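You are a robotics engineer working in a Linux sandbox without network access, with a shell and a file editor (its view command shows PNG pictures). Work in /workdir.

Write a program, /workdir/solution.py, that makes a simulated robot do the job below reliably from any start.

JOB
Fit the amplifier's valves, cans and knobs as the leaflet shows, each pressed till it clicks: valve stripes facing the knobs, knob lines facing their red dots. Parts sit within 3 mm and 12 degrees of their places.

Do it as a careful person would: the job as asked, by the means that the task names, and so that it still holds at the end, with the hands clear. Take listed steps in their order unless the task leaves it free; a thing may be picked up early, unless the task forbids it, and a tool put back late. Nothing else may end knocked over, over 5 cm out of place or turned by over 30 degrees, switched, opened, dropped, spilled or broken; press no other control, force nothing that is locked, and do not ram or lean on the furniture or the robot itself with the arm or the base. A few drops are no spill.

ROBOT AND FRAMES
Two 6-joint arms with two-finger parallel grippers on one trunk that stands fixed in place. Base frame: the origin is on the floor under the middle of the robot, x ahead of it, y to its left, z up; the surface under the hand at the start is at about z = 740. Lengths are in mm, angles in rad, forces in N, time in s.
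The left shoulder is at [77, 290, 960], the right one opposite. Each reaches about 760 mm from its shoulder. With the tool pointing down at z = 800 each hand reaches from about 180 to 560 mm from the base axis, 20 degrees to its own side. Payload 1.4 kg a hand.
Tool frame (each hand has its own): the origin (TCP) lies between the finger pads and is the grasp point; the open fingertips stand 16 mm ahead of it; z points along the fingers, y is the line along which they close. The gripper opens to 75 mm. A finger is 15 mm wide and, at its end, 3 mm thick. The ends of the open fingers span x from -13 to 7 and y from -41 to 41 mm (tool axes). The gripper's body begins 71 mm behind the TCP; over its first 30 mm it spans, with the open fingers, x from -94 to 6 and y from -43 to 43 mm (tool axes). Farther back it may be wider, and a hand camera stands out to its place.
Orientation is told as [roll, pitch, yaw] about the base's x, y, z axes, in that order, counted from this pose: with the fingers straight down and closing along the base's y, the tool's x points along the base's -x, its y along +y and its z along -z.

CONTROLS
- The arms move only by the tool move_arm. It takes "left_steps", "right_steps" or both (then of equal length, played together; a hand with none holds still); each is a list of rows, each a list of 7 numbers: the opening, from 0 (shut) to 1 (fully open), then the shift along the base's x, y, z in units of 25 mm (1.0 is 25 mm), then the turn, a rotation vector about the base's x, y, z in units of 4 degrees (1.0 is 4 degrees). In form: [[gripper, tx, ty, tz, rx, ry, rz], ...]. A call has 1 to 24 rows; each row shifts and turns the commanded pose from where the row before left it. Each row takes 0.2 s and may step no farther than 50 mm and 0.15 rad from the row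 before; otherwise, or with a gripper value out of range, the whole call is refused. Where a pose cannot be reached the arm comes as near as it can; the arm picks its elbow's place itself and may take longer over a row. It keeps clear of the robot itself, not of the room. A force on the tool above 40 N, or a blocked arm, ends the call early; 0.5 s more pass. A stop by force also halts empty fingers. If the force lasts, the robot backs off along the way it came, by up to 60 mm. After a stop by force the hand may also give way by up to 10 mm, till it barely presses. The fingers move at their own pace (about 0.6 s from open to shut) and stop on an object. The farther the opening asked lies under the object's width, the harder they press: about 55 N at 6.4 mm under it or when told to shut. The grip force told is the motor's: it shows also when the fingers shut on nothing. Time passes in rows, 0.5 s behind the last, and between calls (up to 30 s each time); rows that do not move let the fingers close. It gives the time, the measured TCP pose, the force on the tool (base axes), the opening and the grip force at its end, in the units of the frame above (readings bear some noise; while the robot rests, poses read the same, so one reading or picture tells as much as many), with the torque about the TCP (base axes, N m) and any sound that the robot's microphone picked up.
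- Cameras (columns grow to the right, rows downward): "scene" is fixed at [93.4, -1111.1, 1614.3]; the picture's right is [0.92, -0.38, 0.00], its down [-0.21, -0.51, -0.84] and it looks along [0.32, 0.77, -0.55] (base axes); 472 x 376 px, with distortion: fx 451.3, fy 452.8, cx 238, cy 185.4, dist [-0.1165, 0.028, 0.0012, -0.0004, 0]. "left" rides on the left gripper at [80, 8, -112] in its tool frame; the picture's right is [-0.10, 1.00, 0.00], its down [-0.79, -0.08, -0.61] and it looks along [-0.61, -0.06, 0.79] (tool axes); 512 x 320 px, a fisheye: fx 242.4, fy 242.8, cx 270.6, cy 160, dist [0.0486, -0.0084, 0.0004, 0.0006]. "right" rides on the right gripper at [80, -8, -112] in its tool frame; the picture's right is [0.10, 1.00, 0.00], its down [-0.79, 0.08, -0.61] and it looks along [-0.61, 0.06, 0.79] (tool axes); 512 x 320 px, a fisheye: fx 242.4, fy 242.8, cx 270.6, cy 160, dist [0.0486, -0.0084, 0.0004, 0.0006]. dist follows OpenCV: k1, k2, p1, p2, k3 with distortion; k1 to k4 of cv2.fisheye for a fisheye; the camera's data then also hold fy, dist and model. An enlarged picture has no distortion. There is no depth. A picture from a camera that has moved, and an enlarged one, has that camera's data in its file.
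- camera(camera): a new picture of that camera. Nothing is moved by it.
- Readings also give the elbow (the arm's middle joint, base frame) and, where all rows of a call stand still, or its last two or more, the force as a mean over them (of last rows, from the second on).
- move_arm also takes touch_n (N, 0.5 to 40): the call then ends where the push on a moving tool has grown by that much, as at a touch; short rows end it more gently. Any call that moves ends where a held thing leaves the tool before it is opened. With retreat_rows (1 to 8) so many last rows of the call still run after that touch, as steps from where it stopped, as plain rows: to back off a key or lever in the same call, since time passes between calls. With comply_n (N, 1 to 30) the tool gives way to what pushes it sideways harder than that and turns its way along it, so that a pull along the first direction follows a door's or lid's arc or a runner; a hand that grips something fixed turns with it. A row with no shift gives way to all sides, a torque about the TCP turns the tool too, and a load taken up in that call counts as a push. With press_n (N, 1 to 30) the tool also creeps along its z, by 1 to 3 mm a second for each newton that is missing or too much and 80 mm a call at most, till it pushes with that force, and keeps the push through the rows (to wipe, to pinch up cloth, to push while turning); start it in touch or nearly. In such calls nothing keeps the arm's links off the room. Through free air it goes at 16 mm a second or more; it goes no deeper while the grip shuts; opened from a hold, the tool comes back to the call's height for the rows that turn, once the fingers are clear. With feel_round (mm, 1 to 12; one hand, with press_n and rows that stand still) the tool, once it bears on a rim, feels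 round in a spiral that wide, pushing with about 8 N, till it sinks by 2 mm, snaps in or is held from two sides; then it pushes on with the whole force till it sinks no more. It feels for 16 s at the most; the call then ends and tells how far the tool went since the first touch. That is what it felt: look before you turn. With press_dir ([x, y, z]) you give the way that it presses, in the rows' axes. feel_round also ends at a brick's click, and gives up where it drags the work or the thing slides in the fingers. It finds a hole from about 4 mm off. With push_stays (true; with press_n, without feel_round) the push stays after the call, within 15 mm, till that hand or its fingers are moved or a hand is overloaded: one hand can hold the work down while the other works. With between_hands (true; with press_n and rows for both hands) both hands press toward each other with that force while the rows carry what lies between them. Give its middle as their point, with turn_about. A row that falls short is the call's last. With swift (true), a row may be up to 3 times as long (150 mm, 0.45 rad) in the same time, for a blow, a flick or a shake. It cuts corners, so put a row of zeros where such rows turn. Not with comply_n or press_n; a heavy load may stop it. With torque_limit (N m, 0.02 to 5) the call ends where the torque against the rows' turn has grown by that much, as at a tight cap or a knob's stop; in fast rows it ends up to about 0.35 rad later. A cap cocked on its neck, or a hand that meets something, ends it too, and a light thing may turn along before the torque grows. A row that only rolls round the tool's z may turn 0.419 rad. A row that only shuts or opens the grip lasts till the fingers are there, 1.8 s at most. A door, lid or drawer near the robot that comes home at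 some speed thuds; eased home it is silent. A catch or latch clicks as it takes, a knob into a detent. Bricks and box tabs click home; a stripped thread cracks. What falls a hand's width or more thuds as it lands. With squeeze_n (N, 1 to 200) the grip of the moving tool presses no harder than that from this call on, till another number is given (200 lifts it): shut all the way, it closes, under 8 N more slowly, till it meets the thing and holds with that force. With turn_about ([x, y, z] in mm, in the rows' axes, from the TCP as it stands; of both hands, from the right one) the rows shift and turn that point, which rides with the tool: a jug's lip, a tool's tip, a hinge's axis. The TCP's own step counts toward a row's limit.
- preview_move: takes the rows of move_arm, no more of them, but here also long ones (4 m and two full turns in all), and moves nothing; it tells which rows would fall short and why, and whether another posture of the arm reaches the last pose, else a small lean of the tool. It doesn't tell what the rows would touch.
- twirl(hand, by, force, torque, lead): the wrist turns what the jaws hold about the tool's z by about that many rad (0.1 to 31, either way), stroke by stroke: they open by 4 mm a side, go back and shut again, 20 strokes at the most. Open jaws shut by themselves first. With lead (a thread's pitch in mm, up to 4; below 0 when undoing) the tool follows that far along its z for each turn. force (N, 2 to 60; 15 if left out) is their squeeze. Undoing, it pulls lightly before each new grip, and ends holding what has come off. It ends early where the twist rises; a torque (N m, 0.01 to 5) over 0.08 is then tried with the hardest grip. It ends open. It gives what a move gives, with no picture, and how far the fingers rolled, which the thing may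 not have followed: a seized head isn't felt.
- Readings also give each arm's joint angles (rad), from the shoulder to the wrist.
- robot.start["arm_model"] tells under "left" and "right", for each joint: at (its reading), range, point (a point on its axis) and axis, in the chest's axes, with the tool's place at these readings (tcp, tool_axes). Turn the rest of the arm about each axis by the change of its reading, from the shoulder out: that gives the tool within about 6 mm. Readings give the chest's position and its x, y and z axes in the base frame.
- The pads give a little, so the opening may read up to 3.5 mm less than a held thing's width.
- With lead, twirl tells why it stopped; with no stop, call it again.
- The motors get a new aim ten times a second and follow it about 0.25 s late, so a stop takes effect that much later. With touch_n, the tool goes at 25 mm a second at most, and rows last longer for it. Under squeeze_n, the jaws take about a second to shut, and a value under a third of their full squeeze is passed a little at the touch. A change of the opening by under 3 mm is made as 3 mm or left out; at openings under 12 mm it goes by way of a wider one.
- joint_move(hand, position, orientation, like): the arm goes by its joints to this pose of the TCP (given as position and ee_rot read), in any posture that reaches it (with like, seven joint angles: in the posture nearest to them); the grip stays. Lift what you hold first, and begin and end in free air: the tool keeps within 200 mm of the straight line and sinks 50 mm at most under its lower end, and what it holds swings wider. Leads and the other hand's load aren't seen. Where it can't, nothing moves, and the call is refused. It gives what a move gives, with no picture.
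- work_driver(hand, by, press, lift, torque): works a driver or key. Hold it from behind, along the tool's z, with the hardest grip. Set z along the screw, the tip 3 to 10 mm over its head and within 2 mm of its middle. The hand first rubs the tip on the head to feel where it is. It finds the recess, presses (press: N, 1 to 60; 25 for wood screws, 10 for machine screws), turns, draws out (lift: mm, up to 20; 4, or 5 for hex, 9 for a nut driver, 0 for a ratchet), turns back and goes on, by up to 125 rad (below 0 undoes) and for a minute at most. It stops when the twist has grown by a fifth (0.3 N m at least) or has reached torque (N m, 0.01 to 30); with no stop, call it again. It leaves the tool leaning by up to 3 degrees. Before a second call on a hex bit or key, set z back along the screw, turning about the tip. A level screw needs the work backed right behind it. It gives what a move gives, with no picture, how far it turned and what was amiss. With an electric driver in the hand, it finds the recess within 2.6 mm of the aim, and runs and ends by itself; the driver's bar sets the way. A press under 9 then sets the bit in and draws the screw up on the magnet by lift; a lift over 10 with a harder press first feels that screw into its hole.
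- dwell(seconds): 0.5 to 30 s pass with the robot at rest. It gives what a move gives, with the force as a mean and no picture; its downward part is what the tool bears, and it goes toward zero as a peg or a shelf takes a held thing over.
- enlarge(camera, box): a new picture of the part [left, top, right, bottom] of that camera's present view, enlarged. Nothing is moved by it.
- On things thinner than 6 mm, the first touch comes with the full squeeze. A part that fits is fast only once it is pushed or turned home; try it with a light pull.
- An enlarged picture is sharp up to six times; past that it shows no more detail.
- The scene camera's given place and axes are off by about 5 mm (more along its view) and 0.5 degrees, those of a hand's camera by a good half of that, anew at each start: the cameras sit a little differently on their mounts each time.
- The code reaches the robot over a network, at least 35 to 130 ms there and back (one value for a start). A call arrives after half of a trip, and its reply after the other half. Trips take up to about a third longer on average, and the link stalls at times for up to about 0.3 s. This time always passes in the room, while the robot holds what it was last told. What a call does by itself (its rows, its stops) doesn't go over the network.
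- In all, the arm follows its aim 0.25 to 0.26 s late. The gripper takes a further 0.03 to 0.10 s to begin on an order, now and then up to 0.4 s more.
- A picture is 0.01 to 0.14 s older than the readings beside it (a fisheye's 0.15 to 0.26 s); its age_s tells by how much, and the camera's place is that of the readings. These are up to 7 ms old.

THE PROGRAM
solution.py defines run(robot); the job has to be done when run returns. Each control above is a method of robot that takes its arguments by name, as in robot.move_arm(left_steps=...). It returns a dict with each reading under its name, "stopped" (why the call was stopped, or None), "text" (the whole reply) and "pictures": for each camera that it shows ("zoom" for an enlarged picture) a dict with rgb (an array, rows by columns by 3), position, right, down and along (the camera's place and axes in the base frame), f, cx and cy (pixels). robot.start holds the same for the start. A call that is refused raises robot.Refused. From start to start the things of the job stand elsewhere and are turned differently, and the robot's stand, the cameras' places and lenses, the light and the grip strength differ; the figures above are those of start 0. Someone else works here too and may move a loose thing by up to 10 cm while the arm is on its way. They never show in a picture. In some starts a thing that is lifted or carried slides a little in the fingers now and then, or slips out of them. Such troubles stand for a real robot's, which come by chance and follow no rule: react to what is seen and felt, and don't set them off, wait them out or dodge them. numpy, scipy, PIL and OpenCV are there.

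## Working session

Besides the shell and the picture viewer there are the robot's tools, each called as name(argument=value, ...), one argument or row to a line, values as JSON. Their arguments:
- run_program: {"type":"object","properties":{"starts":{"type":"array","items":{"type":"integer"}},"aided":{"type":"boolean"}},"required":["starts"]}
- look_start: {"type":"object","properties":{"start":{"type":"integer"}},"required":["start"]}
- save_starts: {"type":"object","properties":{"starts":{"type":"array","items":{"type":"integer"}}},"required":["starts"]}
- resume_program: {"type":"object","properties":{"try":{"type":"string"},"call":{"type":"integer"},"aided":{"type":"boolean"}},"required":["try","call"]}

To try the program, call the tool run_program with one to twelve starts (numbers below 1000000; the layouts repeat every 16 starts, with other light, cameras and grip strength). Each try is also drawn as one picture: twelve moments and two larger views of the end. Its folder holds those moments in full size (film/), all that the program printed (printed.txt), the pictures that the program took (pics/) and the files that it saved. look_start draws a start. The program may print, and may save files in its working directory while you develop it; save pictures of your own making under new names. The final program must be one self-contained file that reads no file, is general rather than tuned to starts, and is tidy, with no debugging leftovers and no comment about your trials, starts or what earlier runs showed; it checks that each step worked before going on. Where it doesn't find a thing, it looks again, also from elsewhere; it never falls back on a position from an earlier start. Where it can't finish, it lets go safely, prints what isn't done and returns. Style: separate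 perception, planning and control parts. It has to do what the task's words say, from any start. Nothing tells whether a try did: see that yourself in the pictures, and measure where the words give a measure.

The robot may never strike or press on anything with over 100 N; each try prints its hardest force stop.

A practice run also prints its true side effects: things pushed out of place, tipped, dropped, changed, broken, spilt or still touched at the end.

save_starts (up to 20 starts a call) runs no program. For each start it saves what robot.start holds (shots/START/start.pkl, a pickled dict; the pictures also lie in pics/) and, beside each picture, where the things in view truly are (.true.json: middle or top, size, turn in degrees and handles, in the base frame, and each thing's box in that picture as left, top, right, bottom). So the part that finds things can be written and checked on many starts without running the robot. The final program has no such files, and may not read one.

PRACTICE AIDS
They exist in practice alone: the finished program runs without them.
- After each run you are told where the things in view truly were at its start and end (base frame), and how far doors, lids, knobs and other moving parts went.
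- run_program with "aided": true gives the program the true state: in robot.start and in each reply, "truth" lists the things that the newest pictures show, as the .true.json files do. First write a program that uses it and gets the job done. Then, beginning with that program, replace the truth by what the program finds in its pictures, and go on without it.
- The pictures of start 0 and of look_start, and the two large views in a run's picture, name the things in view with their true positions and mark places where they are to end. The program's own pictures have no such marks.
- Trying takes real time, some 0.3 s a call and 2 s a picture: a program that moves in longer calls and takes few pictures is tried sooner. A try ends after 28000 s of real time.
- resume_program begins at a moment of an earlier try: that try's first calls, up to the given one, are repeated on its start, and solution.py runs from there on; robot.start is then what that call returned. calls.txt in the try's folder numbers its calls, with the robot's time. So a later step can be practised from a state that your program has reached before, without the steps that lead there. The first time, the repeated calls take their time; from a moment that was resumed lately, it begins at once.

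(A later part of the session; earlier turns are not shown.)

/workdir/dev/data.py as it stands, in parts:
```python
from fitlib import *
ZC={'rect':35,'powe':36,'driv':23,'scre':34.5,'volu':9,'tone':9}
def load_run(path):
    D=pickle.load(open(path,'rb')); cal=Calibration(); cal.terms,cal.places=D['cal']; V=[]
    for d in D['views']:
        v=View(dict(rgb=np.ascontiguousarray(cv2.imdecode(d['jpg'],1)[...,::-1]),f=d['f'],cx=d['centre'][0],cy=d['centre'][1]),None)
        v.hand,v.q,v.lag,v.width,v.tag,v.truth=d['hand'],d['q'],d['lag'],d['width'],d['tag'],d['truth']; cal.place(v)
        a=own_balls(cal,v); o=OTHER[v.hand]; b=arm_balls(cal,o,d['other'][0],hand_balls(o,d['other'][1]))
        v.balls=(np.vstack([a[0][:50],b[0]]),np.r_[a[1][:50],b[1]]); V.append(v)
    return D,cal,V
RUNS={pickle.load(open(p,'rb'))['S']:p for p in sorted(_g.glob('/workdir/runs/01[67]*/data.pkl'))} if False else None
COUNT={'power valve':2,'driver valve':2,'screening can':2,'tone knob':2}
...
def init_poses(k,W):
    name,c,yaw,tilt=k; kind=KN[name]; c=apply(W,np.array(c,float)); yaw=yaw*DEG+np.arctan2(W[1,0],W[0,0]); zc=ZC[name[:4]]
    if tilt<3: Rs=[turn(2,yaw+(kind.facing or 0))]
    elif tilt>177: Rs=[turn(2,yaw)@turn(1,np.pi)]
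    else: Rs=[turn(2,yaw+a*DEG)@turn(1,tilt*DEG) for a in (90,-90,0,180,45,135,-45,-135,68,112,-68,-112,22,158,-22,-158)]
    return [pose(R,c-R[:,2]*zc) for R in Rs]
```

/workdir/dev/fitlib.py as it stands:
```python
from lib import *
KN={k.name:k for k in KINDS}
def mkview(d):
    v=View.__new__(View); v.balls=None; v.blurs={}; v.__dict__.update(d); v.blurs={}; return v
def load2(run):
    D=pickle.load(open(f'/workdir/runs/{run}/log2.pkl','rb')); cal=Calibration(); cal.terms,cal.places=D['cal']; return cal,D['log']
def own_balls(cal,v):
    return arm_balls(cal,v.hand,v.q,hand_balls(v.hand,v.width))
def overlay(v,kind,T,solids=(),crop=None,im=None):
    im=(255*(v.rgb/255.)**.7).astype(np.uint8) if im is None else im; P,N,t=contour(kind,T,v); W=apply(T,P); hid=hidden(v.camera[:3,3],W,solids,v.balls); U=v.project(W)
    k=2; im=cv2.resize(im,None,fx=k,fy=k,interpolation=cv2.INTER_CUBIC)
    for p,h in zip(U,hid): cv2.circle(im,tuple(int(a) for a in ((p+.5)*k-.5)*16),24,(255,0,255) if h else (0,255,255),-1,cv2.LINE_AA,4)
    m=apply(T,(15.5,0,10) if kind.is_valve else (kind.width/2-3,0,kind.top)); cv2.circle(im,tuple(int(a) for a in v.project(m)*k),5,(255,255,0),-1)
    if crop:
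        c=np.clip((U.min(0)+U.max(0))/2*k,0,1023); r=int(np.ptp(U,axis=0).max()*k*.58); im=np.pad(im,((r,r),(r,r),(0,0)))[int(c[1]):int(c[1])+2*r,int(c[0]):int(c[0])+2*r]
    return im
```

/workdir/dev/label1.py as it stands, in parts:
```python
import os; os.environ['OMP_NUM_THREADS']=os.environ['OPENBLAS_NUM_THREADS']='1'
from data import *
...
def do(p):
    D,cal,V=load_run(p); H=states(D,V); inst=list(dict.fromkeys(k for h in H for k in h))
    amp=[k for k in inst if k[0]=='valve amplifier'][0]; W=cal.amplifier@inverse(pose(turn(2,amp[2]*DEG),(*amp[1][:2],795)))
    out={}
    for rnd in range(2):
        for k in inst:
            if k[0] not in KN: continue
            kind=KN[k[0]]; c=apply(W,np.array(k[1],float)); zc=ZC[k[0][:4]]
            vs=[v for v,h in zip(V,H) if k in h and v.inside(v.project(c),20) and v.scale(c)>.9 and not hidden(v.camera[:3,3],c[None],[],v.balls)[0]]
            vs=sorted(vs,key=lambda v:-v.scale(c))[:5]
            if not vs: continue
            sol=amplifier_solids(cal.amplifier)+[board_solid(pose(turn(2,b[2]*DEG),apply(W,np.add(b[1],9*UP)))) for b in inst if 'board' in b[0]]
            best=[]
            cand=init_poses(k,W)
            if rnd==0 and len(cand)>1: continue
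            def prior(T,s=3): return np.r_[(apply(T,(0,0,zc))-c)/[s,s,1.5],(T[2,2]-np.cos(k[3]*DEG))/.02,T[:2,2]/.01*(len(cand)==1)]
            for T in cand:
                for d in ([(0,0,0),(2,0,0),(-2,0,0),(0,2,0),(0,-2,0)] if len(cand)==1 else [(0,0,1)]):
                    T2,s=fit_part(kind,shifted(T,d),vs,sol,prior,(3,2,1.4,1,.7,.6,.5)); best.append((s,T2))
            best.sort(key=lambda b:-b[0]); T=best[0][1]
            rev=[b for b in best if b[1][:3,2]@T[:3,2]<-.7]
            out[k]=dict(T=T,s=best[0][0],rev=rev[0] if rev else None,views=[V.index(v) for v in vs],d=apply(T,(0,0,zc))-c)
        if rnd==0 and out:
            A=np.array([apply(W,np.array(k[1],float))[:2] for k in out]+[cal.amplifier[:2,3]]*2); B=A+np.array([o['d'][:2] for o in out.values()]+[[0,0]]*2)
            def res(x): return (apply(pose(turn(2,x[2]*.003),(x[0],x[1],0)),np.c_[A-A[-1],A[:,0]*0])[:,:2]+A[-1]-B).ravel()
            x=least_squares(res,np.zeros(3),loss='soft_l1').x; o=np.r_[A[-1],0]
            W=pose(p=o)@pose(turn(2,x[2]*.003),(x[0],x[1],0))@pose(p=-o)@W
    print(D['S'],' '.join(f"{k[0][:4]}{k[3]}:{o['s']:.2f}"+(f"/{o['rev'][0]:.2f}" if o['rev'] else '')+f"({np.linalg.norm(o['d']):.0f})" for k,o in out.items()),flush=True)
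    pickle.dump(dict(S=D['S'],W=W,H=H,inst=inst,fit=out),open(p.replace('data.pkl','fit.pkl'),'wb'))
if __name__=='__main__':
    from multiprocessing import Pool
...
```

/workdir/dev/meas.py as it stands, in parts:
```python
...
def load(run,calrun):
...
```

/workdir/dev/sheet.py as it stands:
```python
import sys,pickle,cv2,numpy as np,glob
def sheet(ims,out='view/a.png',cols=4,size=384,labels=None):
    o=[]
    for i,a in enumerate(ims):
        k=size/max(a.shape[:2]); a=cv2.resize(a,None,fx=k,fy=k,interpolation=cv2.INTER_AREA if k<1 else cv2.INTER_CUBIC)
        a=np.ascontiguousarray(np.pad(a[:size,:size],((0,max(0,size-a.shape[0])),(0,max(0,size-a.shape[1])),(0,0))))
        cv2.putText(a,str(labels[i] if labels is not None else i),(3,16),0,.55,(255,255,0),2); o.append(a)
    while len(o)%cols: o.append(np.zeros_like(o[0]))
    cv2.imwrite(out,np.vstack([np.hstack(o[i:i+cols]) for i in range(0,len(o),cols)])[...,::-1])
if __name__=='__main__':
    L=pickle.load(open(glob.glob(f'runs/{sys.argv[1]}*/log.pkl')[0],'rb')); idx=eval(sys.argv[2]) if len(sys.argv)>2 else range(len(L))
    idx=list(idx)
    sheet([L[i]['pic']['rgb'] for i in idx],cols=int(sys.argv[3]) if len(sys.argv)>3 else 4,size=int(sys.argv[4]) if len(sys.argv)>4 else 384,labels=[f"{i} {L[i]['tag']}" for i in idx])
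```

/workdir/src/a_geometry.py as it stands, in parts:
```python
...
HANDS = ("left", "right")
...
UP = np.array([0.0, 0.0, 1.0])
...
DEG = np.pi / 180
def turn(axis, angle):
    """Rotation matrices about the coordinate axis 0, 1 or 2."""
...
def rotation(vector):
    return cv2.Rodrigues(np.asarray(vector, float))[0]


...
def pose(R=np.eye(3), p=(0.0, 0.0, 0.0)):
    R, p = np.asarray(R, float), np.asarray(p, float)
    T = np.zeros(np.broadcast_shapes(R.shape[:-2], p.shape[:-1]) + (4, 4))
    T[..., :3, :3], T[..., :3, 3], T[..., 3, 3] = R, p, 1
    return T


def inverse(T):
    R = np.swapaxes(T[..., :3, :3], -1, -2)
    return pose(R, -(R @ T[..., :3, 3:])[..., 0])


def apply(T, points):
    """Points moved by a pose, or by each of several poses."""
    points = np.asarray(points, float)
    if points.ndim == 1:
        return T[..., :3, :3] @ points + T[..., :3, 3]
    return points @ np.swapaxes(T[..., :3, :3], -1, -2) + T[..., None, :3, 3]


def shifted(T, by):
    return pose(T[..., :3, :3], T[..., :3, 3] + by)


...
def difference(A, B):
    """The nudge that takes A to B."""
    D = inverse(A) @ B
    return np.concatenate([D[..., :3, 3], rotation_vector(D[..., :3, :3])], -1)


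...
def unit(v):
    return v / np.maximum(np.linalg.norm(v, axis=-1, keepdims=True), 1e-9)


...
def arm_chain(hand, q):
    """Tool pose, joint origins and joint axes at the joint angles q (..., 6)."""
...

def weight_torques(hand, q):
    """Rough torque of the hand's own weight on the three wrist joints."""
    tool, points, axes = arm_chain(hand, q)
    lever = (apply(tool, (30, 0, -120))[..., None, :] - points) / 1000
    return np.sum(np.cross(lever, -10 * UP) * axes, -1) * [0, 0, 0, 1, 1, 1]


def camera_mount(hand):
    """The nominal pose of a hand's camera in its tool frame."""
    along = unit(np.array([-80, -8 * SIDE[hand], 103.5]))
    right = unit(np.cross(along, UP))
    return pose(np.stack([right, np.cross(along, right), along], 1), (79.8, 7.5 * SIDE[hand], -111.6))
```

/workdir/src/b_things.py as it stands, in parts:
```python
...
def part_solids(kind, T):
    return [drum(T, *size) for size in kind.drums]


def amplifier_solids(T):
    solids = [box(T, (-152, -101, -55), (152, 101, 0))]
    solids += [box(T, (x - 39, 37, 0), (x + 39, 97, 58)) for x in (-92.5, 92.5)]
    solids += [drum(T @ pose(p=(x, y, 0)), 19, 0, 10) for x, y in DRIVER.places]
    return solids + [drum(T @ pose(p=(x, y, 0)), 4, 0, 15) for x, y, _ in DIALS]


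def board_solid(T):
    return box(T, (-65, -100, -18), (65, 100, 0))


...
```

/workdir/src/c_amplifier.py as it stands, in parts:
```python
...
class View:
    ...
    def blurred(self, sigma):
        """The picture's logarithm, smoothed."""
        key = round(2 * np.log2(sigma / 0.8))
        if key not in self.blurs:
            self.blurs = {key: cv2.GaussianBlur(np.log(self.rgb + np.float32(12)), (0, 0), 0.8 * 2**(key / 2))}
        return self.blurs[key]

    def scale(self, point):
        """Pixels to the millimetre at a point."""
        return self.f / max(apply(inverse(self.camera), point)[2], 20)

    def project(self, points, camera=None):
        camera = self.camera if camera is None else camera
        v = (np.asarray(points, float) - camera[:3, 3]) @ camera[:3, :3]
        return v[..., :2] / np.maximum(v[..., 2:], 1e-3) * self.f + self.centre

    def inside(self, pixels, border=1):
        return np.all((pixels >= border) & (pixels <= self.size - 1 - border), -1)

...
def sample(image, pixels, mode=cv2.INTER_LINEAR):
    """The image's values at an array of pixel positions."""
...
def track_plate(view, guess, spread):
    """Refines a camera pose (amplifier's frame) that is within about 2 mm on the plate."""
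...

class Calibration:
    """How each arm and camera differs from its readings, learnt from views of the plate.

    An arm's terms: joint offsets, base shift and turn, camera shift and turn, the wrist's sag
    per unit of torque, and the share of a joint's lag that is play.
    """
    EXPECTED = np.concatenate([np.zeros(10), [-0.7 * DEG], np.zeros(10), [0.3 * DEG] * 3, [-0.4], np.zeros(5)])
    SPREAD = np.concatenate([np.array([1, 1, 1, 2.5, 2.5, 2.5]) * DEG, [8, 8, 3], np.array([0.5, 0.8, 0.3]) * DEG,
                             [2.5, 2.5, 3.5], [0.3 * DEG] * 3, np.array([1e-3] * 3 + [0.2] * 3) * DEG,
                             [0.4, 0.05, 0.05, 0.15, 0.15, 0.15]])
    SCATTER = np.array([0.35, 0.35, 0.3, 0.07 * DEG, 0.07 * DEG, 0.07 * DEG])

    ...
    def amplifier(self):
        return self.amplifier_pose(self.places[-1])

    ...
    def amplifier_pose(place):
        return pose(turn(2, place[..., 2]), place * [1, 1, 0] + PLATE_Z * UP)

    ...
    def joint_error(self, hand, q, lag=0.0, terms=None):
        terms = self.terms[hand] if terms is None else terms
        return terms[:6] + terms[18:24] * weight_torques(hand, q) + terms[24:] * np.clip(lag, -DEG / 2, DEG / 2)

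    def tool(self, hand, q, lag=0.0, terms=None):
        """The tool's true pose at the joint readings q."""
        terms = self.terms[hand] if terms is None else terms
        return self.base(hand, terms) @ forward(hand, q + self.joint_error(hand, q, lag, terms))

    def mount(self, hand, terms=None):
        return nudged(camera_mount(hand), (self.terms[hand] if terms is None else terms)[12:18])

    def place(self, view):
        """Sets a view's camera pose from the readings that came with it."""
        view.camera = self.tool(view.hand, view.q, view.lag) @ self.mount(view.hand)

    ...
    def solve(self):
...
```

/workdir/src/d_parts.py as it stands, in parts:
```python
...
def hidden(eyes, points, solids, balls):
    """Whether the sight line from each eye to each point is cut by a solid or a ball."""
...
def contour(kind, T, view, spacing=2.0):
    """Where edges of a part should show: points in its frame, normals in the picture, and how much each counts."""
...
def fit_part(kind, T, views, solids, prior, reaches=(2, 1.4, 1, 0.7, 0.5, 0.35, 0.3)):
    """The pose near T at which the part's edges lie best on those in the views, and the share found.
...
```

View /workdir/view/a.png

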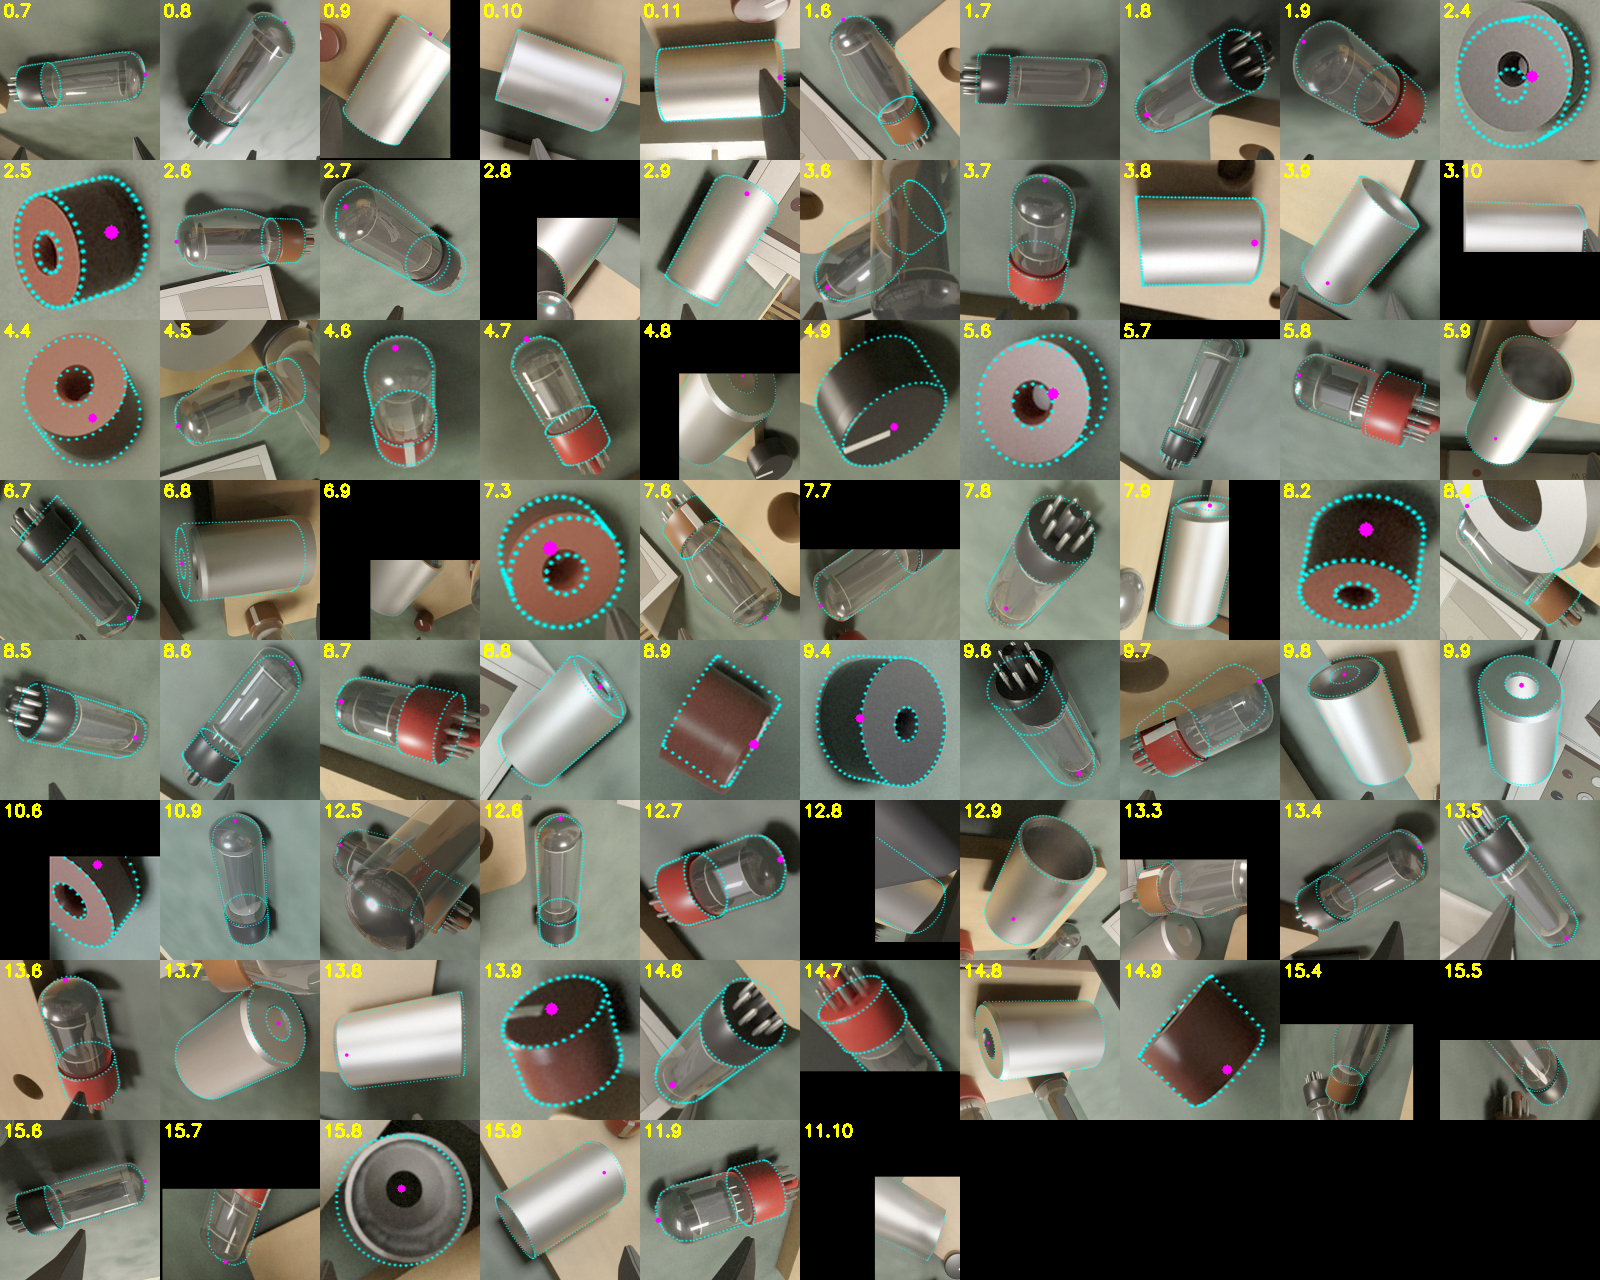

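```bash
cd /workdir; cat > dev/label2.py <<'E'
import os; os.environ['OMP_NUM_THREADS']=os.environ['OPENBLAS_NUM_THREADS']='1'
from data import *
import glob
cv2.setNumThreads(1)
def shift_search(v,kind,T,sol,R=6,line=None):
    P,N,t=line or contour(kind,T,v); Wd=apply(T,P); U=v.project(Wd); ok=v.inside(U,4)&~hidden(v.camera[:3,3],Wd,sol,v.balls); share=ok@t/t.sum()
    if ok.sum()<12: return np.zeros(2),0,0
    U,N,t=U[ok],N[ok],t[ok]; sc=v.scale(Wd.mean(0)); st=max(.25*sc,.5); n=int(R*1.45*sc/st)+3; ac=np.arange(-n,n+1)*st
    g=U[:,None,None]+N[:,None,None]*ac[:,None,None]+(N[:,::-1]*[-1,1])[:,None,None]*(np.arange(-2,3)*sc*.4)[:,None]
    pr=sample(v.blurred(max(.8,.3*sc)),g).mean(2); E=np.linalg.norm(pr[:,2:]-pr[:,:-2],axis=-1)/st*sc*.5
    mx=ndimage.maximum_filter1d(E,7,axis=1); E=(E/(mx+1e-6))**2*mx**2/(mx**2+.15**2)
    r=np.arange(-R,R+.01,.2)*sc; S=np.stack(np.meshgrid(r,r),-1); o=(S@N.T)/st+n-1
    val=sample(E.astype(np.float32),np.stack([o,np.broadcast_to(np.arange(len(N)),o.shape)],-1))@t/t.sum()
    i=np.unravel_index(np.argmax(val-.1*np.sum((S/sc/R)**2,-1)),val.shape); return S[i],val[i],share
def turned(v,s):
    w=mkview(v.__dict__); w.camera=v.camera@pose(rotation((s[1]/v.f,-s[0]/v.f,0))); return w
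def do(p):
    D,cal,V=load_run(p); F=pickle.load(open(p.replace('data.pkl','fit.pkl'),'rb')); H,inst,W,fit=F['H'],F['inst'],F['W'],F['fit']
    for v in V:
        if v.tag=='amp':
            fx=track_plate(v,inverse(cal.amplifier)@v.camera,cal.SCATTER*3)
            if fx: cal.add(v.hand,v.q,v.lag,fx)
    data={h:[np.array(c) for c in zip(*cal.sightings[h])] for h in HANDS}; log=[]
    for rnd in range(3):
        base=amplifier_solids(cal.amplifier)+[board_solid(pose(turn(2,b[2]*DEG),apply(W,np.add(b[1],9*UP)))) for b in inst if 'board' in b[0]]; obs=[]
        for j,(k,o) in enumerate(fit.items()):
            kind=KN[k[0]]; c=apply(o['T'],kind.middle); o['shift']={}
            for i,v in enumerate(V):
                if k in H[i] and v.inside(v.project(c),-10) and v.scale(c)>.55:
                    sol=base+[s for k2 in H[i] if k2!=k and k2 in fit and np.linalg.norm(np.subtract(k2[1],k[1]))<200 for s in part_solids(KN[k2[0]],fit[k2]['T'])[-1:]]
                    s,val,share=shift_search(v,kind,o['T'],sol,[7,4,2.5][rnd]); o['shift'][i]=(s,val,share)
                    if val>.42 and share>.45: obs.append((i,j,(v.project(c)+s-v.centre)/v.f,np.linalg.norm(s)/v.scale(c)))
        log.append(f"{len(obs)} {np.percentile([o[3] for o in obs],[50,90])}")
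        if rnd==2: break
        vi,pj,uv,_=map(np.array,zip(*obs)); C0=np.array([apply(o['T'],KN[k[0]].middle) for k,o in fit.items()]); n=len(cal.EXPECTED)
        Q=np.array([v.q for v in V]); LAG=np.array([v.lag for v in V]); HD=np.array([v.hand for v in V])
        def misses(x):
            terms=cal.EXPECTED+x[:2*n].reshape(2,n)*cal.SPREAD; place=x[2*n:2*n+3]*[1,1,.01]; C=C0+x[2*n+3:].reshape(-1,3); out=[x[:2*n],x[2*n+3:]/8]
            for h,t in zip(HANDS,terms):
                q,lag,seen,w,_=data[h]; e=(w@difference(cal.amplifier_pose(place)@seen,cal.tool(h,q,lag,t)@cal.mount(h,t))[...,None])[...,0]; out.append((e/(1+np.sum(e**2,1,keepdims=True)/30)**.25).ravel())
                m=HD[vi]==h; cam=inverse(cal.tool(h,Q[vi[m]],LAG[vi[m]],t)@cal.mount(h,t)); P=(cam[:,:3,:3]@C[pj[m],:,None])[...,0]+cam[:,:3,3]
                e=(P[:,:2]-uv[m]*P[:,2:])/(.3+P[:,2:]*.0012); out.append((e/(1+np.sum(e**2,1,keepdims=True)/4)**.5).ravel())
            return np.concatenate(out)
        x=least_squares(misses,np.concatenate([(cal.terms[h]-cal.EXPECTED)/cal.SPREAD for h in HANDS]+[cal.places[-1]/[1,1,.01],C0.ravel()*0]),max_nfev=25).x
        old=cal.amplifier; cal.terms=dict(zip(HANDS,cal.EXPECTED+x[:2*n].reshape(2,n)*cal.SPREAD)); cal.places=[x[2*n:2*n+3]*[1,1,.01]]; W=cal.amplifier@inverse(old)@W
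        for v in V:
            c0=v.camera; cal.place(v); v.balls=(apply(v.camera@inverse(c0),v.balls[0]),v.balls[1])
        for (k,o),d in zip(fit.items(),x[2*n+3:].reshape(-1,3)):
            kind=KN[k[0]]; o['T']=shifted(o['T'],d); zc=ZC[k[0][:4]]; c=apply(o['T'],(0,0,zc))
            good=sorted([i for i,(s,val,sh) in o['shift'].items() if sh>.5],key=lambda i:-V[i].scale(c)*o['shift'][i][2]**2)[:6]; o['views']=good or o['views']; vs=[V[i] for i in o['views']]
            cand=[o['T']]+[shifted(T,c-apply(T,(0,0,zc))) for T in init_poses(k,W)[:2+14*(rnd==1 and o['s']<.45)] if 3<k[3]<177]
            def prior(T,s=2): return np.r_[(apply(T,(0,0,zc))-c)/s,(T[2,2]-np.cos(k[3]*DEG))/.02,T[:2,2]/.01*(len(cand)==1)]
            o['T'],o['s']=max((fit_part(kind,T,vs,base,prior,(2,1.4,1,.7,.6,.5)) for T in cand),key=lambda r:r[1]); o['d']=apply(o['T'],(0,0,zc))-apply(W,np.array(k[1],float))
    print(D['S'],log,' '.join(f"{o['s']:.2f}" for k,o in fit.items()),'z',np.array([o['d'][2] for o in fit.values()]).round(0),flush=True)
    F.update(W=W,cal=(cal.terms,cal.places)); pickle.dump(F,open(p.replace('data.pkl','fit2.pkl'),'wb'))
if __name__=='__main__':
    from multiprocessing import Pool
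    Pool(2).map(do,sorted(glob.glob(sys.argv[1])),1)
E
time python dev/label2.py '/workdir/runs/01[67]*/data.pkl'
```

```text
0 ['152 [1.08 2.41]', '151 [0.73 1.77]', '148 [0.59 1.42]'] 0.36 0.50 0.43 0.44 0.56 0.47 0.49 0.46 0.37 0.61 0.49 0.51 z [ 0.  1.  0. -0. -1. -0. -1. -0.  1. -0. -0. -1.]
1 ['150 [1.31 2.43]', '154 [0.73 2.02]', '150 [0.61 1.7 ]'] 0.45 0.43 0.39 0.60 0.60 0.57 0.41 0.43 0.42 0.50 z [-0. -0.  0. -1. -1.  0. -2. -0.  0. -0.]
2 ['147 [1.4  3.83]', '148 [0.83 2.01]', '147 [0.7  1.49]'] 0.53 0.49 0.48 0.44 0.59 0.50 0.44 0.37 0.57 0.40 z [-0. -0. -1. -1. -2. -0. -1. -3. -1. -3.]
3 ['140 [1.28 2.93]', '143 [0.83 1.9 ]', '143 [0.77 1.73]'] 0.38 0.47 0.47 0.43 0.55 0.44 0.31 0.37 0.37 0.43 0.50 z [ 1.  1.  0. -0.  0.  0. -1.  0. -0. -0. -0.]
4 ['143 [1.09 2.4 ]', '147 [0.71 1.64]', '146 [0.59 1.42]'] 0.48 0.50 0.47 0.50 0.28 0.38 0.45 0.37 0.55 0.57 z [ 1.  1.  1. -1.  1. -0. -1. -0.  0. -0.]
5 ['153 [1.16 2.45]', '154 [0.74 1.86]', '151 [0.6  1.54]'] 0.41 0.43 0.43 0.30 0.44 0.52 0.43 0.37 0.48 0.42 z [ 0.  0.  0.  1. -1. -0.  1.  0.  0. -0.]
6 ['102 [2.27 4.68]', '101 [1.56 3.86]', '98 [1.13 2.35]'] 0.20 0.52 0.36 0.46 0.17 0.53 0.46 0.32 0.23 0.31 z [ 2.  2.  3.  2.  0.  1.  1. -0.  2.  1.]
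7 ['105 [1.42 3.05]', '104 [0.81 2.12]', '99 [0.77 1.77]'] 0.48 0.33 0.36 0.52 0.46 0.51 0.37 0.40 0.32 0.39 z [ 2. -1.  1.  1.  0. -1.  0.  1.  0. -0.]
9 ['105 [1.67 5.17]', '111 [1.02 3.72]', '100 [0.86 2.11]'] 0.36 0.44 0.46 0.40 0.42 0.62 0.30 0.32 0.43 0.53 z [-1.  1.  1. -0. -0. -0. -6. -2. -1. -0.]
8 ['112 [2.02 3.98]', '117 [1.14 2.13]', '121 [0.91 1.78]'] 0.40 0.36 0.48 0.43 0.32 0.34 0.40 0.46 0.19 0.48 z [-0.  1.  0. -1. -0.  0. -2. -0. -0. -0.]
12 ['141 [1.15 2.22]', '143 [0.65 1.58]', '141 [0.61 1.41]'] 0.43 0.51 0.52 0.58 0.55 0.41 0.43 0.49 0.46 0.55 z [ 1.  1. -1.  0.  1. -1.  0.  0. -1. -0.]
10 ['189 [1.15 2.31]', '193 [0.82 1.54]', '190 [0.71 1.32]'] 0.45 0.47 0.49 0.46 0.45 0.34 0.58 0.57 0.57 0.44 z [ 1.  1.  1.  1.  1.  0. -0. -0. -0. -0.]
14 ['131 [1.05 2.3 ]', '133 [0.66 1.64]', '128 [0.59 1.38]'] 0.36 0.41 0.50 0.40 0.49 0.55 0.36 0.45 0.52 0.58 z [ 1.  1.  1.  1.  0. -1.  0.  1.  0.  0.]
13 ['115 [1.4 2.7]', '120 [0.82 2.07]', '116 [0.7  1.79]'] 0.36 0.47 0.49 0.42 0.43 0.39 0.46 0.61 0.41 0.34 z [ 1. -0. -1.  1. -0. -0.  0.  0. -0.  0.]
11 ['145 [1.01 2.06]', '150 [0.68 1.5 ]', '146 [0.59 1.32]'] 0.49 0.51 0.48 0.49 0.48 0.66 0.59 0.53 0.45 0.46 0.31 z [-1.  0.  1.  0. -0. -1.  0.  0.  0. -0. -0.]
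15 ['144 [1.06 2.34]', '147 [0.64 1.95]', '149 [0.58 1.73]'] 0.56 0.40 0.58 0.61 0.42 0.49 0.44 0.44 0.42 0.57 z [ 0.  1. -1. -1.  1.  2. -0.  2.  1. -0.]
real	2m41.287s
user	5m15.868s
sys	0m1.993s
```

```bash
cd /workdir; cat > dev/t15.py <<'E'
import os; os.environ['OMP_NUM_THREADS']=os.environ['OPENBLAS_NUM_THREADS']='1'
from data import *
import glob
def prep(p):
    D,cal,V=load_run(p); F=pickle.load(open(p.replace('data.pkl','fit2.pkl'),'rb')); cal.terms,cal.places=F['cal']
    for v in V: cal.place(v)
    A=[];obs=[]
    for i,v in enumerate(V):
        if v.tag=='amp':
            fx=track_plate(v,inverse(cal.amplifier)@v.camera,cal.SCATTER*3)
            if fx: cal.add(v.hand,v.q,v.lag,fx); A.append((i,)+cal.sightings[v.hand][-1][2:4])
    C=[]
    for j,(k,o) in enumerate(F['fit'].items()):
        c=apply(o['T'],KN[k[0]].middle); C.append(c)
        for i,(s,val,sh) in o['shift'].items():
            if val>.48 and sh>.6: obs.append((i,j,(V[i].project(c)+s-V[i].centre)/V[i].f))
    return dict(S=D['S'],A=A,obs=obs,C=np.array(C),Q=np.array([v.q for v in V]),LAG=np.array([v.lag for v in V]),HD=np.array([v.hand for v in V]),cal=F['cal'],f=[v.f for v in V],cen=[v.centre for v in V])
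pickle.dump([prep(p) for p in sorted(glob.glob('/workdir/runs/01[67]*/data.pkl'))],open('dev/ba2.pkl','wb'))
E
python dev/t15.py
cat > dev/t16.py <<'E'
import os; os.environ['OMP_NUM_THREADS']=os.environ['OPENBLAS_NUM_THREADS']='1'
from lib import *
B=pickle.load(open('dev/ba2.pkl','rb')); cal=Calibration(); n=len(cal.EXPECTED)
def tq(h,q):
    tool,P,ax=arm_chain(h,q); out=0
    for c,m,first in ((apply(tool,(30,0,-120)),10,6),((P[:,3]+P[:,4])/2,5,4),((P[:,2]+P[:,3])/2,10,3),((P[:,1]+P[:,2])/2,12,2)):
        out=out+np.sum(np.cross((c[:,None]-P)/1000,-m*UP)*ax,-1)*(np.arange(6)<first)
    return out
FE={'none':lambda h,q,l:np.zeros((0,len(q),6)),
 'flex23':lambda h,q,l:np.array([(tq(h,q)-7)*(np.arange(6)==k)*.1 for k in (1,2)]),
 'gain':lambda h,q,l:np.array([(q-q.mean(0))*(np.arange(6)==k)*.5 for k in range(6)]),
 'sign':lambda h,q,l:np.array([np.tanh(tq(h,q)/.15)*(np.arange(6)==k)*.3 for k in (3,4,5)]),
 'lag':lambda h,q,l:np.array([l/DEG*(np.arange(6)==k)*.3 for k in range(6)]),
 'ecc':lambda h,q,l:np.array([f(q)*(np.arange(6)==k)*.3 for k in range(6) for f in (np.sin,np.cos)]),
 'ecc2':lambda h,q,l:np.array([f(2*q)*(np.arange(6)==k)*.2 for k in range(6) for f in (np.sin,np.cos)]),
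}
def do(a):
    b,names=a; vi,pj,uv=map(np.array,zip(*b['obs'])); ai,seen,w=map(np.array,zip(*b['A'])); Q,L,HD=b['Q'],b['LAG'],b['HD']
    fe={h:np.concatenate([FE[k](h,Q,L) for k in names if k in FE]+[np.zeros((0,len(Q),6))])*DEG for h in HANDS}; m=len(fe['left']); N=n+m+3
    def misses(x,raw=False):
        place=x[2*N:2*N+3]*[1,1,.01]; C=b['C']+x[2*N+3:].reshape(-1,3); out=[x[:2*N],x[2*N+3:]/8]; R=[];RA=[]
        for h,y in zip(HANDS,x[:2*N].reshape(2,N)):
            t=cal.EXPECTED+y[:n]*cal.SPREAD; cams=cal.tool(h,Q+np.tensordot(y[n:n+m],fe[h],1),L,t)@cal.mount(h,t); k=HD[ai]==h
            d=difference(cal.amplifier_pose(place)@seen[k],cams[ai[k]]); e=(w[k]@d[...,None])[...,0]; out.append((e/(1+np.sum(e**2,1,keepdims=True)/30)**.25).ravel()); RA.append(np.linalg.norm(e,axis=1))
            k=HD[vi]==h; cam=inverse(cams[vi[k]]); P=(cam[:,:3,:3]@C[pj[k],:,None])[...,0]+cam[:,:3,3]
            e=(P[:,:2]-uv[k]*(1+.01*y[-1]*('f' in names))*P[:,2:]); R.append(np.linalg.norm(e,axis=1)); e=e/(.3+P[:,2:]*.0012); out.append((e/(1+np.sum(e**2,1,keepdims=True)/6)**.25).ravel())
        return (np.concatenate(R),np.concatenate(RA)) if raw else np.concatenate(out)
    r=least_squares(misses,np.concatenate([np.r_[(b['cal'][0][h]-cal.EXPECTED)/cal.SPREAD,np.zeros(m+3)] for h in HANDS]+[b['cal'][1][-1]/[1,1,.01],b['C'].ravel()*0]),max_nfev=12)
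    return r.cost,*misses(r.x,True),r.x[:2*N].reshape(2,N)
from multiprocessing import Pool
for names in eval(sys.argv[1]):
    o=Pool(2).map(do,[(b,names) for b in B]); X=np.vstack([x[3] for x in o])
    print(names,round(np.mean([x[0] for x in o]),1),np.percentile(np.concatenate([x[1] for x in o]),[50,90]),np.percentile(np.concatenate([x[2] for x in o]),[50,90]),'mean',X.mean(0)[n:].round(1),'sd',X.std(0)[n:].round(1),flush=True)
    if names==['none']: print(np.array([x[0] for x in o]).round(0)); print(X.mean(0)[:n].round(1)); print(X.std(0)[:n].round(1))
E
time python dev/t16.py "[['none'],['flex23'],['gain'],['sign'],['lag'],['ecc'],['ecc2'],['f']]"
```

```text
['none'] 131.0 [0.57 1.21] [2.17 3.61] mean [-0.  0.  0.] sd [0. 0. 0.]
[132. 137. 143. 126. 128. 149. 154. 117. 110. 116. 171. 133. 131.  96. 137. 114.]
[-0.1  0.7  0.   0.1 -0.   0.1 -0.   0.  -0.3 -0.  -0.  -0.  -0.1  0.1  0.1  0.7 -0.1  0.   0.   0.   0.   0.1  0.4 -1.5 -0.6 -0.2 -0.5 -0.2 -0.8 -0.4]
[0.5 0.3 0.3 0.9 0.6 0.9 0.6 0.2 0.6 0.4 0.4 0.1 0.6 0.8 0.8 0.6 0.5 0.4 0.  0.  0.  0.5 0.6 0.7 0.4 0.5 0.6 0.4 0.5 0.4]
['flex23'] 118.3 [0.54 1.1 ] [1.92 3.43] mean [ 0.4  0.  -0.   0.  -0. ] sd [0.1 0.4 0.  0.  0. ]
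['gain'] 103.7 [0.51 1.08] [1.75 3.06] mean [ 0.   0.2 -0.5 -0.7 -0.4  0.  -0.   0.   0. ] sd [0.3 0.2 0.2 0.2 0.2 0.1 0.  0.  0. ]
['sign'] 125.6 [0.56 1.19] [2.13 3.56] mean [ 0.1  0.  -0.3 -0.  -0.  -0. ] sd [0.2 0.2 0.2 0.  0.  0. ]
['lag'] 124.7 [0.57 1.19] [2.11 3.57] mean [-0.3 -0.1 -0.2 -0.2 -0.4 -0.2 -0.  -0.   0. ] sd [0.2 0.2 0.2 0.3 0.3 0.2 0.  0.  0. ]
['ecc'] 98.7 [0.48 1.  ] [1.64 2.9 ] mean [ 0.1  0.2  0.5  0.  -0.4  0.7 -0.1  1.2  0.1  0.6  0.1  0.1 -0.  -0.   0. ] sd [0.5 0.7 0.3 0.3 0.4 0.3 0.3 0.5 0.6 0.3 0.1 0.2 0.  0.  0. ]
['ecc2'] 94.5 [0.46 0.98] [1.62 2.9 ] mean [ 0.1  0.1  0.5 -0.3  0.4  0.4  0.6  0.7  0.6 -0.1 -0.   0.1 -0.  -0.  -0. ] sd [0.5 0.5 0.4 0.3 0.2 0.3 0.4 0.3 0.3 0.3 0.2 0.3 0.  0.  0. ]
['f'] 123.8 [0.56 1.19] [2.07 3.56] mean [-0.  -0.   0.4] sd [0.  0.  0.2]
real	1m13.719s
user	2m22.804s
sys	0m0.424s
```

```bash
cd /workdir; cat > dev/t17.py <<'E'
from lib import *
B=pickle.load(open('dev/ba2.pkl','rb')); cal=Calibration(); n=len(cal.EXPECTED)
def feats(h,q,l):
    tool,P,ax=arm_chain(h,q); F={}; s=SIDE[h]; t=lambda r,j: np.sum(np.cross(r/100,-UP)*ax[:,j],-1)
    for j in range(1,6):
        for nm,r in (('x',tool[:,:3,0]*100),('y',s*tool[:,:3,1]*100),('z',tool[:,:3,2]*100),('neck',P[:,4]-P[:,3]),('fore',P[:,3]-P[:,2]),('up',P[:,2]-P[:,1])):
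            if (nm=='neck' and j>3) or (nm=='fore' and j>2) or (nm=='up' and j>1) or (nm=='z' and j==5): continue
            F[f'{j+1}{nm}']=(j,t(r,j)*.3)
    for j in range(6): F[f'g{j+1}']=(j,(q[:,j]-[0,.5,1.3,.8,1.57,0][j])*.3); F[f'l{j+1}']=(j,l[:,j]/DEG*.3); F[f's{j+1}']=(j,np.tanh(l[:,j]/DEG/.1)*.1)
    return F
def lin(b):
    vi,pj,uv=map(np.array,zip(*b['obs'])); ai,seen,w=map(np.array,zip(*b['A'])); Q,L,HD=b['Q'],b['LAG'],b['HD']
    FF={h:feats(h,Q,L) for h in HANDS}; names=list(FF['left']); fe={h:np.array([v[:,None]*(np.arange(6)==j) for j,v in FF[h].values()])*DEG for h in HANDS}; m=len(names)
    def misses(z):
        g,x=z[:m+1],z[m+1:]; place=x[2*n:2*n+3]*[1,1,.01]; C=b['C']+x[2*n+3:].reshape(-1,3); out=[]
        for h,y in zip(HANDS,x[:2*n].reshape(2,n)):
            t=cal.EXPECTED+y*cal.SPREAD; cams=cal.tool(h,Q+np.tensordot(g[:m],fe[h],1),L,t)@cal.mount(h,t); k=HD[ai]==h
            d=difference(cal.amplifier_pose(place)@seen[k],cams[ai[k]]); e=(w[k]@d[...,None])[...,0]; out.append((e/(1+np.sum(e**2,1,keepdims=True)/30)**.25).ravel())
            k=HD[vi]==h; cam=inverse(cams[vi[k]]); P=(cam[:,:3,:3]@C[pj[k],:,None])[...,0]+cam[:,:3,3]
            e=(P[:,:2]-uv[k]*(1+.004*g[-1])*P[:,2:])/(.3+P[:,2:]*.0012); out.append((e/(1+np.sum(e**2,1,keepdims=True)/6)**.25).ravel())
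        return np.concatenate(out)
    z=np.concatenate([np.zeros(m+1)]+[(b['cal'][0][h]-cal.EXPECTED)/cal.SPREAD for h in HANDS]+[b['cal'][1][-1]/[1,1,.01],b['C'].ravel()*0])
    e=misses(z); J=np.stack([(misses(z+d)-e)/1e-4 for d in np.eye(len(z))*1e-4],1); return names+['f'],e,J,z
Ls=[lin(b) for b in B]; names=Ls[0][0]; M=len(names); pickle.dump(Ls,open('dev/lin.pkl','wb'))
H=0;g=0;c0=0
for _,e,J,z in Ls:
    Jg,Jx=J[:,:M],J[:,M:]; x=z[M:]; pr=np.r_[np.ones(2*n),np.zeros(3),np.ones(len(x)-2*n-3)/8]; A=np.vstack([Jx,np.diag(pr)]); e=np.r_[e,pr*x]; Jg=np.vstack([Jg,np.zeros((len(x),M))])
    Qm,_=np.linalg.qr(A); Jg=Jg-Qm@(Qm.T@Jg); e=e-Qm@(Qm.T@e); H=H+Jg.T@Jg; g=g+Jg.T@e; c0+=e@e
sel=[]; print(c0/32)
for it in range(12):
    def cost(S): y=np.linalg.solve(H[np.ix_(S,S)]+np.eye(len(S)),-g[S]); return (c0+g[S]@y)/32,y
    k=min((k for k in range(M) if k not in sel),key=lambda k:cost(sel+[k])[0]); sel.append(k); c,y=cost(sel); print(round(c,1),dict(zip([names[k] for k in sel],y.round(2).tolist())))
E
python dev/t17.py
```

```text
134.68779431857507
125.1 {'2up': 0.38}
118.6 {'2up': 0.41, '4neck': 1.49}
110.9 {'2up': 0.4, '4neck': 2.43, '5z': 1.02}
105.2 {'2up': 0.39, '4neck': 2.43, '5z': 1.04, 's1': -0.88}
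103.0 {'2up': 0.3, '4neck': 3.56, '5z': 1.08, 's1': -0.89, 'g4': 0.71}
101.0 {'2up': 0.3, '4neck': 3.48, '5z': 1.04, 's1': -0.87, 'g4': 0.73, '6x': -0.79}
100.2 {'2up': 0.3, '4neck': 2.64, '5z': 1.1, 's1': -0.88, 'g4': 0.72, '6x': -0.75, '4x': -0.49}
99.5 {'2up': 0.3, '4neck': 2.62, '5z': 0.88, 's1': -0.88, 'g4': 0.7, '6x': -0.69, '4x': -0.6, '5x': -0.49}
98.9 {'2up': 0.3, '4neck': 2.62, '5z': 0.84, 's1': -0.87, 'g4': 0.69, '6x': -0.69, '4x': -0.61, '5x': -0.48, 'l5': -0.4}
98.4 {'2up': 0.31, '4neck': 2.14, '5z': 0.91, 's1': -0.86, 'g4': 0.73, '6x': -0.69, '4x': -0.6, '5x': -0.47, 'l5': -0.4, '3neck': 0.51}
97.9 {'2up': 0.31, '4neck': 2.14, '5z': 0.92, 's1': -0.85, 'g4': 0.73, '6x': -0.69, '4x': -0.61, '5x': -0.47, 'l5': -0.67, '3neck': 0.51, 's5': 0.37}
97.4 {'2up': 0.31, '4neck': 2.14, '5z': 0.89, 's1': -0.84, 'g4': 0.74, '6x': -0.65, '4x': -0.61, '5x': -0.47, 'l5': -0.69, '3neck': 0.52, 's5': 0.38, '4y': -0.09}
```

```bash
cd /workdir; cat > dev/t18.py <<'E'
from lib import *
Ls=pickle.load(open('dev/lin.pkl','rb')); names=Ls[0][0]; M=len(names); cal=Calibration(); n=30
mu=np.zeros(n); sd=np.ones(n); mu[21:24]=-1.5; sd[21:24]=1e-3   # old sag off
def shared(p):
    y=np.zeros(M); k=np.r_[0,p[:5]]; com=p[5:8]
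    for i,nm in enumerate(names):
        if nm[0] in '23456': j=int(nm[0])-1; y[i]=k[j]*({'x':com[0],'y':com[1],'z':com[2]}.get(nm[1:],1))
    y[names.index('f')]=0*p[8]; y[names.index('s1')]=p[9]; return y
p=np.r_[.3,.3,2,2,2,0,0,.4,0,0]
for it in range(12):
    H=0;g=0;c0=0;keep=[]
    for _,e,J,z in Ls:
        Jg,Jx=J[:,:M],J[:,M:]; x=z[M:]; pr=np.r_[1/sd,1/sd,np.zeros(3),np.ones(len(x)-2*n-3)/8]; m=np.r_[mu,mu,np.zeros(len(x)-2*n)]; A=np.vstack([Jx,np.diag(pr)]); e=np.r_[e,pr*(x-m)]; Jg=np.vstack([Jg,np.zeros((len(x),M))])
        keep.append((A,e,Jg,x)); Qm,_=np.linalg.qr(A); Jg=Jg-Qm@(Qm.T@Jg); e=e-Qm@(Qm.T@e); H=H+Jg.T@Jg; g=g+Jg.T@e; c0+=e@e
    from scipy.optimize import minimize
    r=minimize(lambda p:(c0+2*g@shared(p)+shared(p)@H@shared(p))/32+1e-3*p@p,p); p=r.x; X=[];Vv=[]
    for A,e,Jg,x in keep:
        C=np.linalg.inv(A.T@A); xx=x-C@A.T@(e+Jg@shared(p)); X+=[xx[:n],xx[n:2*n]]; Vv+=[C.diagonal()[:n],C.diagonal()[n:2*n]]
    X=np.array(X); free=np.ones(n,bool); free[18:24]=False; flip=np.ones(n); 
    mu[free]=X.mean(0)[free]; sd[free]=np.sqrt(X.var(0)+np.mean(Vv,0))[free]
    if it in (0,11): print(r.fun,p)
U=np.r_[[1/DEG]*6,1,1,1,[1/DEG]*3,1,1,1,[1/DEG]*3,[1/DEG]*6,[1]*6]
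print((cal.EXPECTED+X[0::2].mean(0)*cal.SPREAD)*U); print((cal.EXPECTED+X[1::2].mean(0)*cal.SPREAD)*U); print(sd*cal.SPREAD*U)
print('corr between hands',np.array([np.corrcoef(X[0::2,k],X[1::2,k])[0,1] for k in range(18)]))
E
python dev/t18.py
```

```text
103.4053107049032 [ 0.41  0.03  2.35  8.26  4.52  0.02  0.    0.17  0.   -0.86]
113.87788624342961 [ 0.43  0.    2.37  8.7   3.43  0.02  0.    0.16  0.   -0.92]
[-0.02  0.24 -0.05  0.02  0.23 -0.23 -1.01  1.06 -1.87  0.01 -1.   -0.17 -0.37  0.46  0.87 -0.02  0.04  0.1   0.    0.    0.    0.   -0.   -0.   -0.28 -0.05 -0.04 -0.02
 -0.1  -0.1 ]
[-0.06  0.18  0.19  0.74 -0.41  0.7   1.83 -0.27 -1.5  -0.03 -0.94 -0.18 -0.03 -0.54  1.58  0.03 -0.12 -0.02  0.    0.    0.    0.   -0.    0.   -0.24 -0.05 -0.04 -0.01
 -0.1  -0.09]
[0.38 0.21 0.29 2.21 1.38 2.34 5.78 2.43 1.61 0.1  0.28 0.25 1.68 2.12 2.89 0.18 0.21 0.19 0.   0.   0.   0.   0.   0.   0.09 0.02 0.02 0.03 0.05 0.03]
corr between hands [ 0.06 -0.26  0.04  0.13  0.03  0.19 -0.99 -0.96  0.28 -0.1  -0.32 -0.05  0.04  0.14  0.48  0.42 -0.27 -0.53]
```

```bash
cd /workdir; python - <<'E'
import re
a=open('src/a_geometry.py').read(); c=open('src/c_amplifier.py').read()
old_w=a[a.index('def weight_torques'):a.index('def camera_mount')]
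old_c=c[c.index('class Calibration:'):]
open('dev/legacy.py','w').write('from lib import *\n'+old_w+old_c.replace('class Calibration:','class OldCal:'))
a=a.replace(old_w,'''def sag(hand, q):
    """How far each joint bends under the arm's own weight."""
    tool, points, axes = arm_chain(hand, q)
    lever = apply(tool, (-42, 0, -150))[..., None, :] - points
    return np.sum(np.cross(lever, -UP) * axes, -1) * np.array([0, 1.3, 0, 7.1, 26, 10]) * DEG / 1000


''')
open('src/a_geometry.py','w').write(a)
i=c.index("    An arm's terms"); j=c.index('    SCATTER')
c=c[:i]+'''    An arm's terms: joint offsets, base shift and turn, camera shift and turn, and the play of its first joint.
    """
    EXPECTED = np.concatenate([np.array([0, 0.2, 0, 0, 0, 0]) * DEG, [0, 0, -1.7], np.array([0, -0.97, 0]) * DEG,
                               [0, 0, 1.2], np.array([0, 0, 0, -0.12]) * DEG])
    SPREAD = np.concatenate([np.array([0.5, 0.3, 0.35, 2.6, 2.0, 2.6]) * DEG, [7, 4, 2], np.array([0.15, 0.35, 0.3]) * DEG,
                             [2, 2.3, 3.2], np.array([0.22, 0.22, 0.22, 0.04]) * DEG])
'''+c[j:]
c=c.replace("return terms[:6] + terms[18:24] * weight_torques(hand, q) + terms[24:] * np.clip(lag, -DEG / 2, DEG / 2)","return terms[:6] + sag(hand, q) + terms[18] * np.tanh(lag / (0.12 * DEG)) * np.eye(6)[0]")
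open('src/c_amplifier.py','w').write(c)
d=open('dev/data.py').read().replace("from fitlib import *","from fitlib import *\nfrom legacy import OldCal").replace("cal=Calibration(); cal.terms,cal.places=D['cal']","cal=OldCal() if len(D['cal'][0]['left'])==30 else Calibration(); cal.terms,cal.places=D['cal']")
open('dev/data.py','w').write(d)
E
cat > dev/t19.py <<'E'
from lib import *
from legacy import OldCal
B=pickle.load(open('dev/ba2.pkl','rb'))
for C,N in ((OldCal,7),(Calibration,7),(Calibration,4)):
  R=[];R1=[];D=[];Z=[];RA=[]
  for b in B:
    cal=C(); cal.places=[b['cal'][1][-1].copy()]; Q,L,HD=b['Q'],b['LAG'],b['HD']; rest=[]
    for i,seen,w in b['A']:
        if len(cal.sightings[HD[i]])<N: cal.sightings[HD[i]].append((Q[i],L[i],seen,w,0))
        else: rest.append((i,seen,w))
    for _ in range(3): cal.solve()
    cams=np.array([cal.tool(h,q,l)@cal.mount(h) for h,q,l in zip(HD,Q,L)]); vi,pj,uv=map(np.array,zip(*b['obs']))
    for i,seen,w in rest: RA.append(np.linalg.norm((apply(inverse(cams[i]),cal.amplifier[:3,3])-apply(inverse(seen),np.zeros(3)))))
    d=unit((cams[vi,:3,:3]@np.c_[uv,np.ones(len(uv))][...,None])[...,0]); o=cams[vi,:3,3]; P=np.eye(3)-d[:,:,None]*d[:,None]
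    tri=lambda k:np.linalg.solve(P[k].sum(0),(P[k]@o[k][...,None]).sum(0))[:,0]
    for j in set(pj):
        c=[]
        for h in HANDS:
            k=(pj==j)&(HD[vi]==h)
            if k.sum()>=4: c.append(tri(k)); R1+=list(np.linalg.norm((P[k]@(c[-1]-o[k])[...,None])[...,0],axis=1)); Z.append(c[-1][2]-b['C'][j][2])
        if len(c)==2: D.append(np.linalg.norm(c[0]-c[1]))
  print(C.__name__,N,'same hand',np.percentile(R1,[50,90,99]),'between hands',len(D),np.percentile(D,[50,90]),'z',np.percentile(Z,[1,10,50,90,99]),'amp',np.percentile(RA,[50,90]))
E
python dev/t19.py
```

```text
OldCal 7 same hand [0.89 1.7  2.54] between hands 24 [1.51 3.57] z [-1.33 -0.51  0.32  0.99  1.47] amp [1.18 2.2 ]
Calibration 7 same hand [0.63 1.29 2.22] between hands 24 [1.33 2.56] z [-1.3  -0.8  -0.09  0.72  1.39] amp [0.8  1.92]
Calibration 4 same hand [0.71 1.45 2.23] between hands 24 [1.22 2.71] z [-1.34 -0.77  0.03  0.84  2.  ] amp [0.93 2.07]
```

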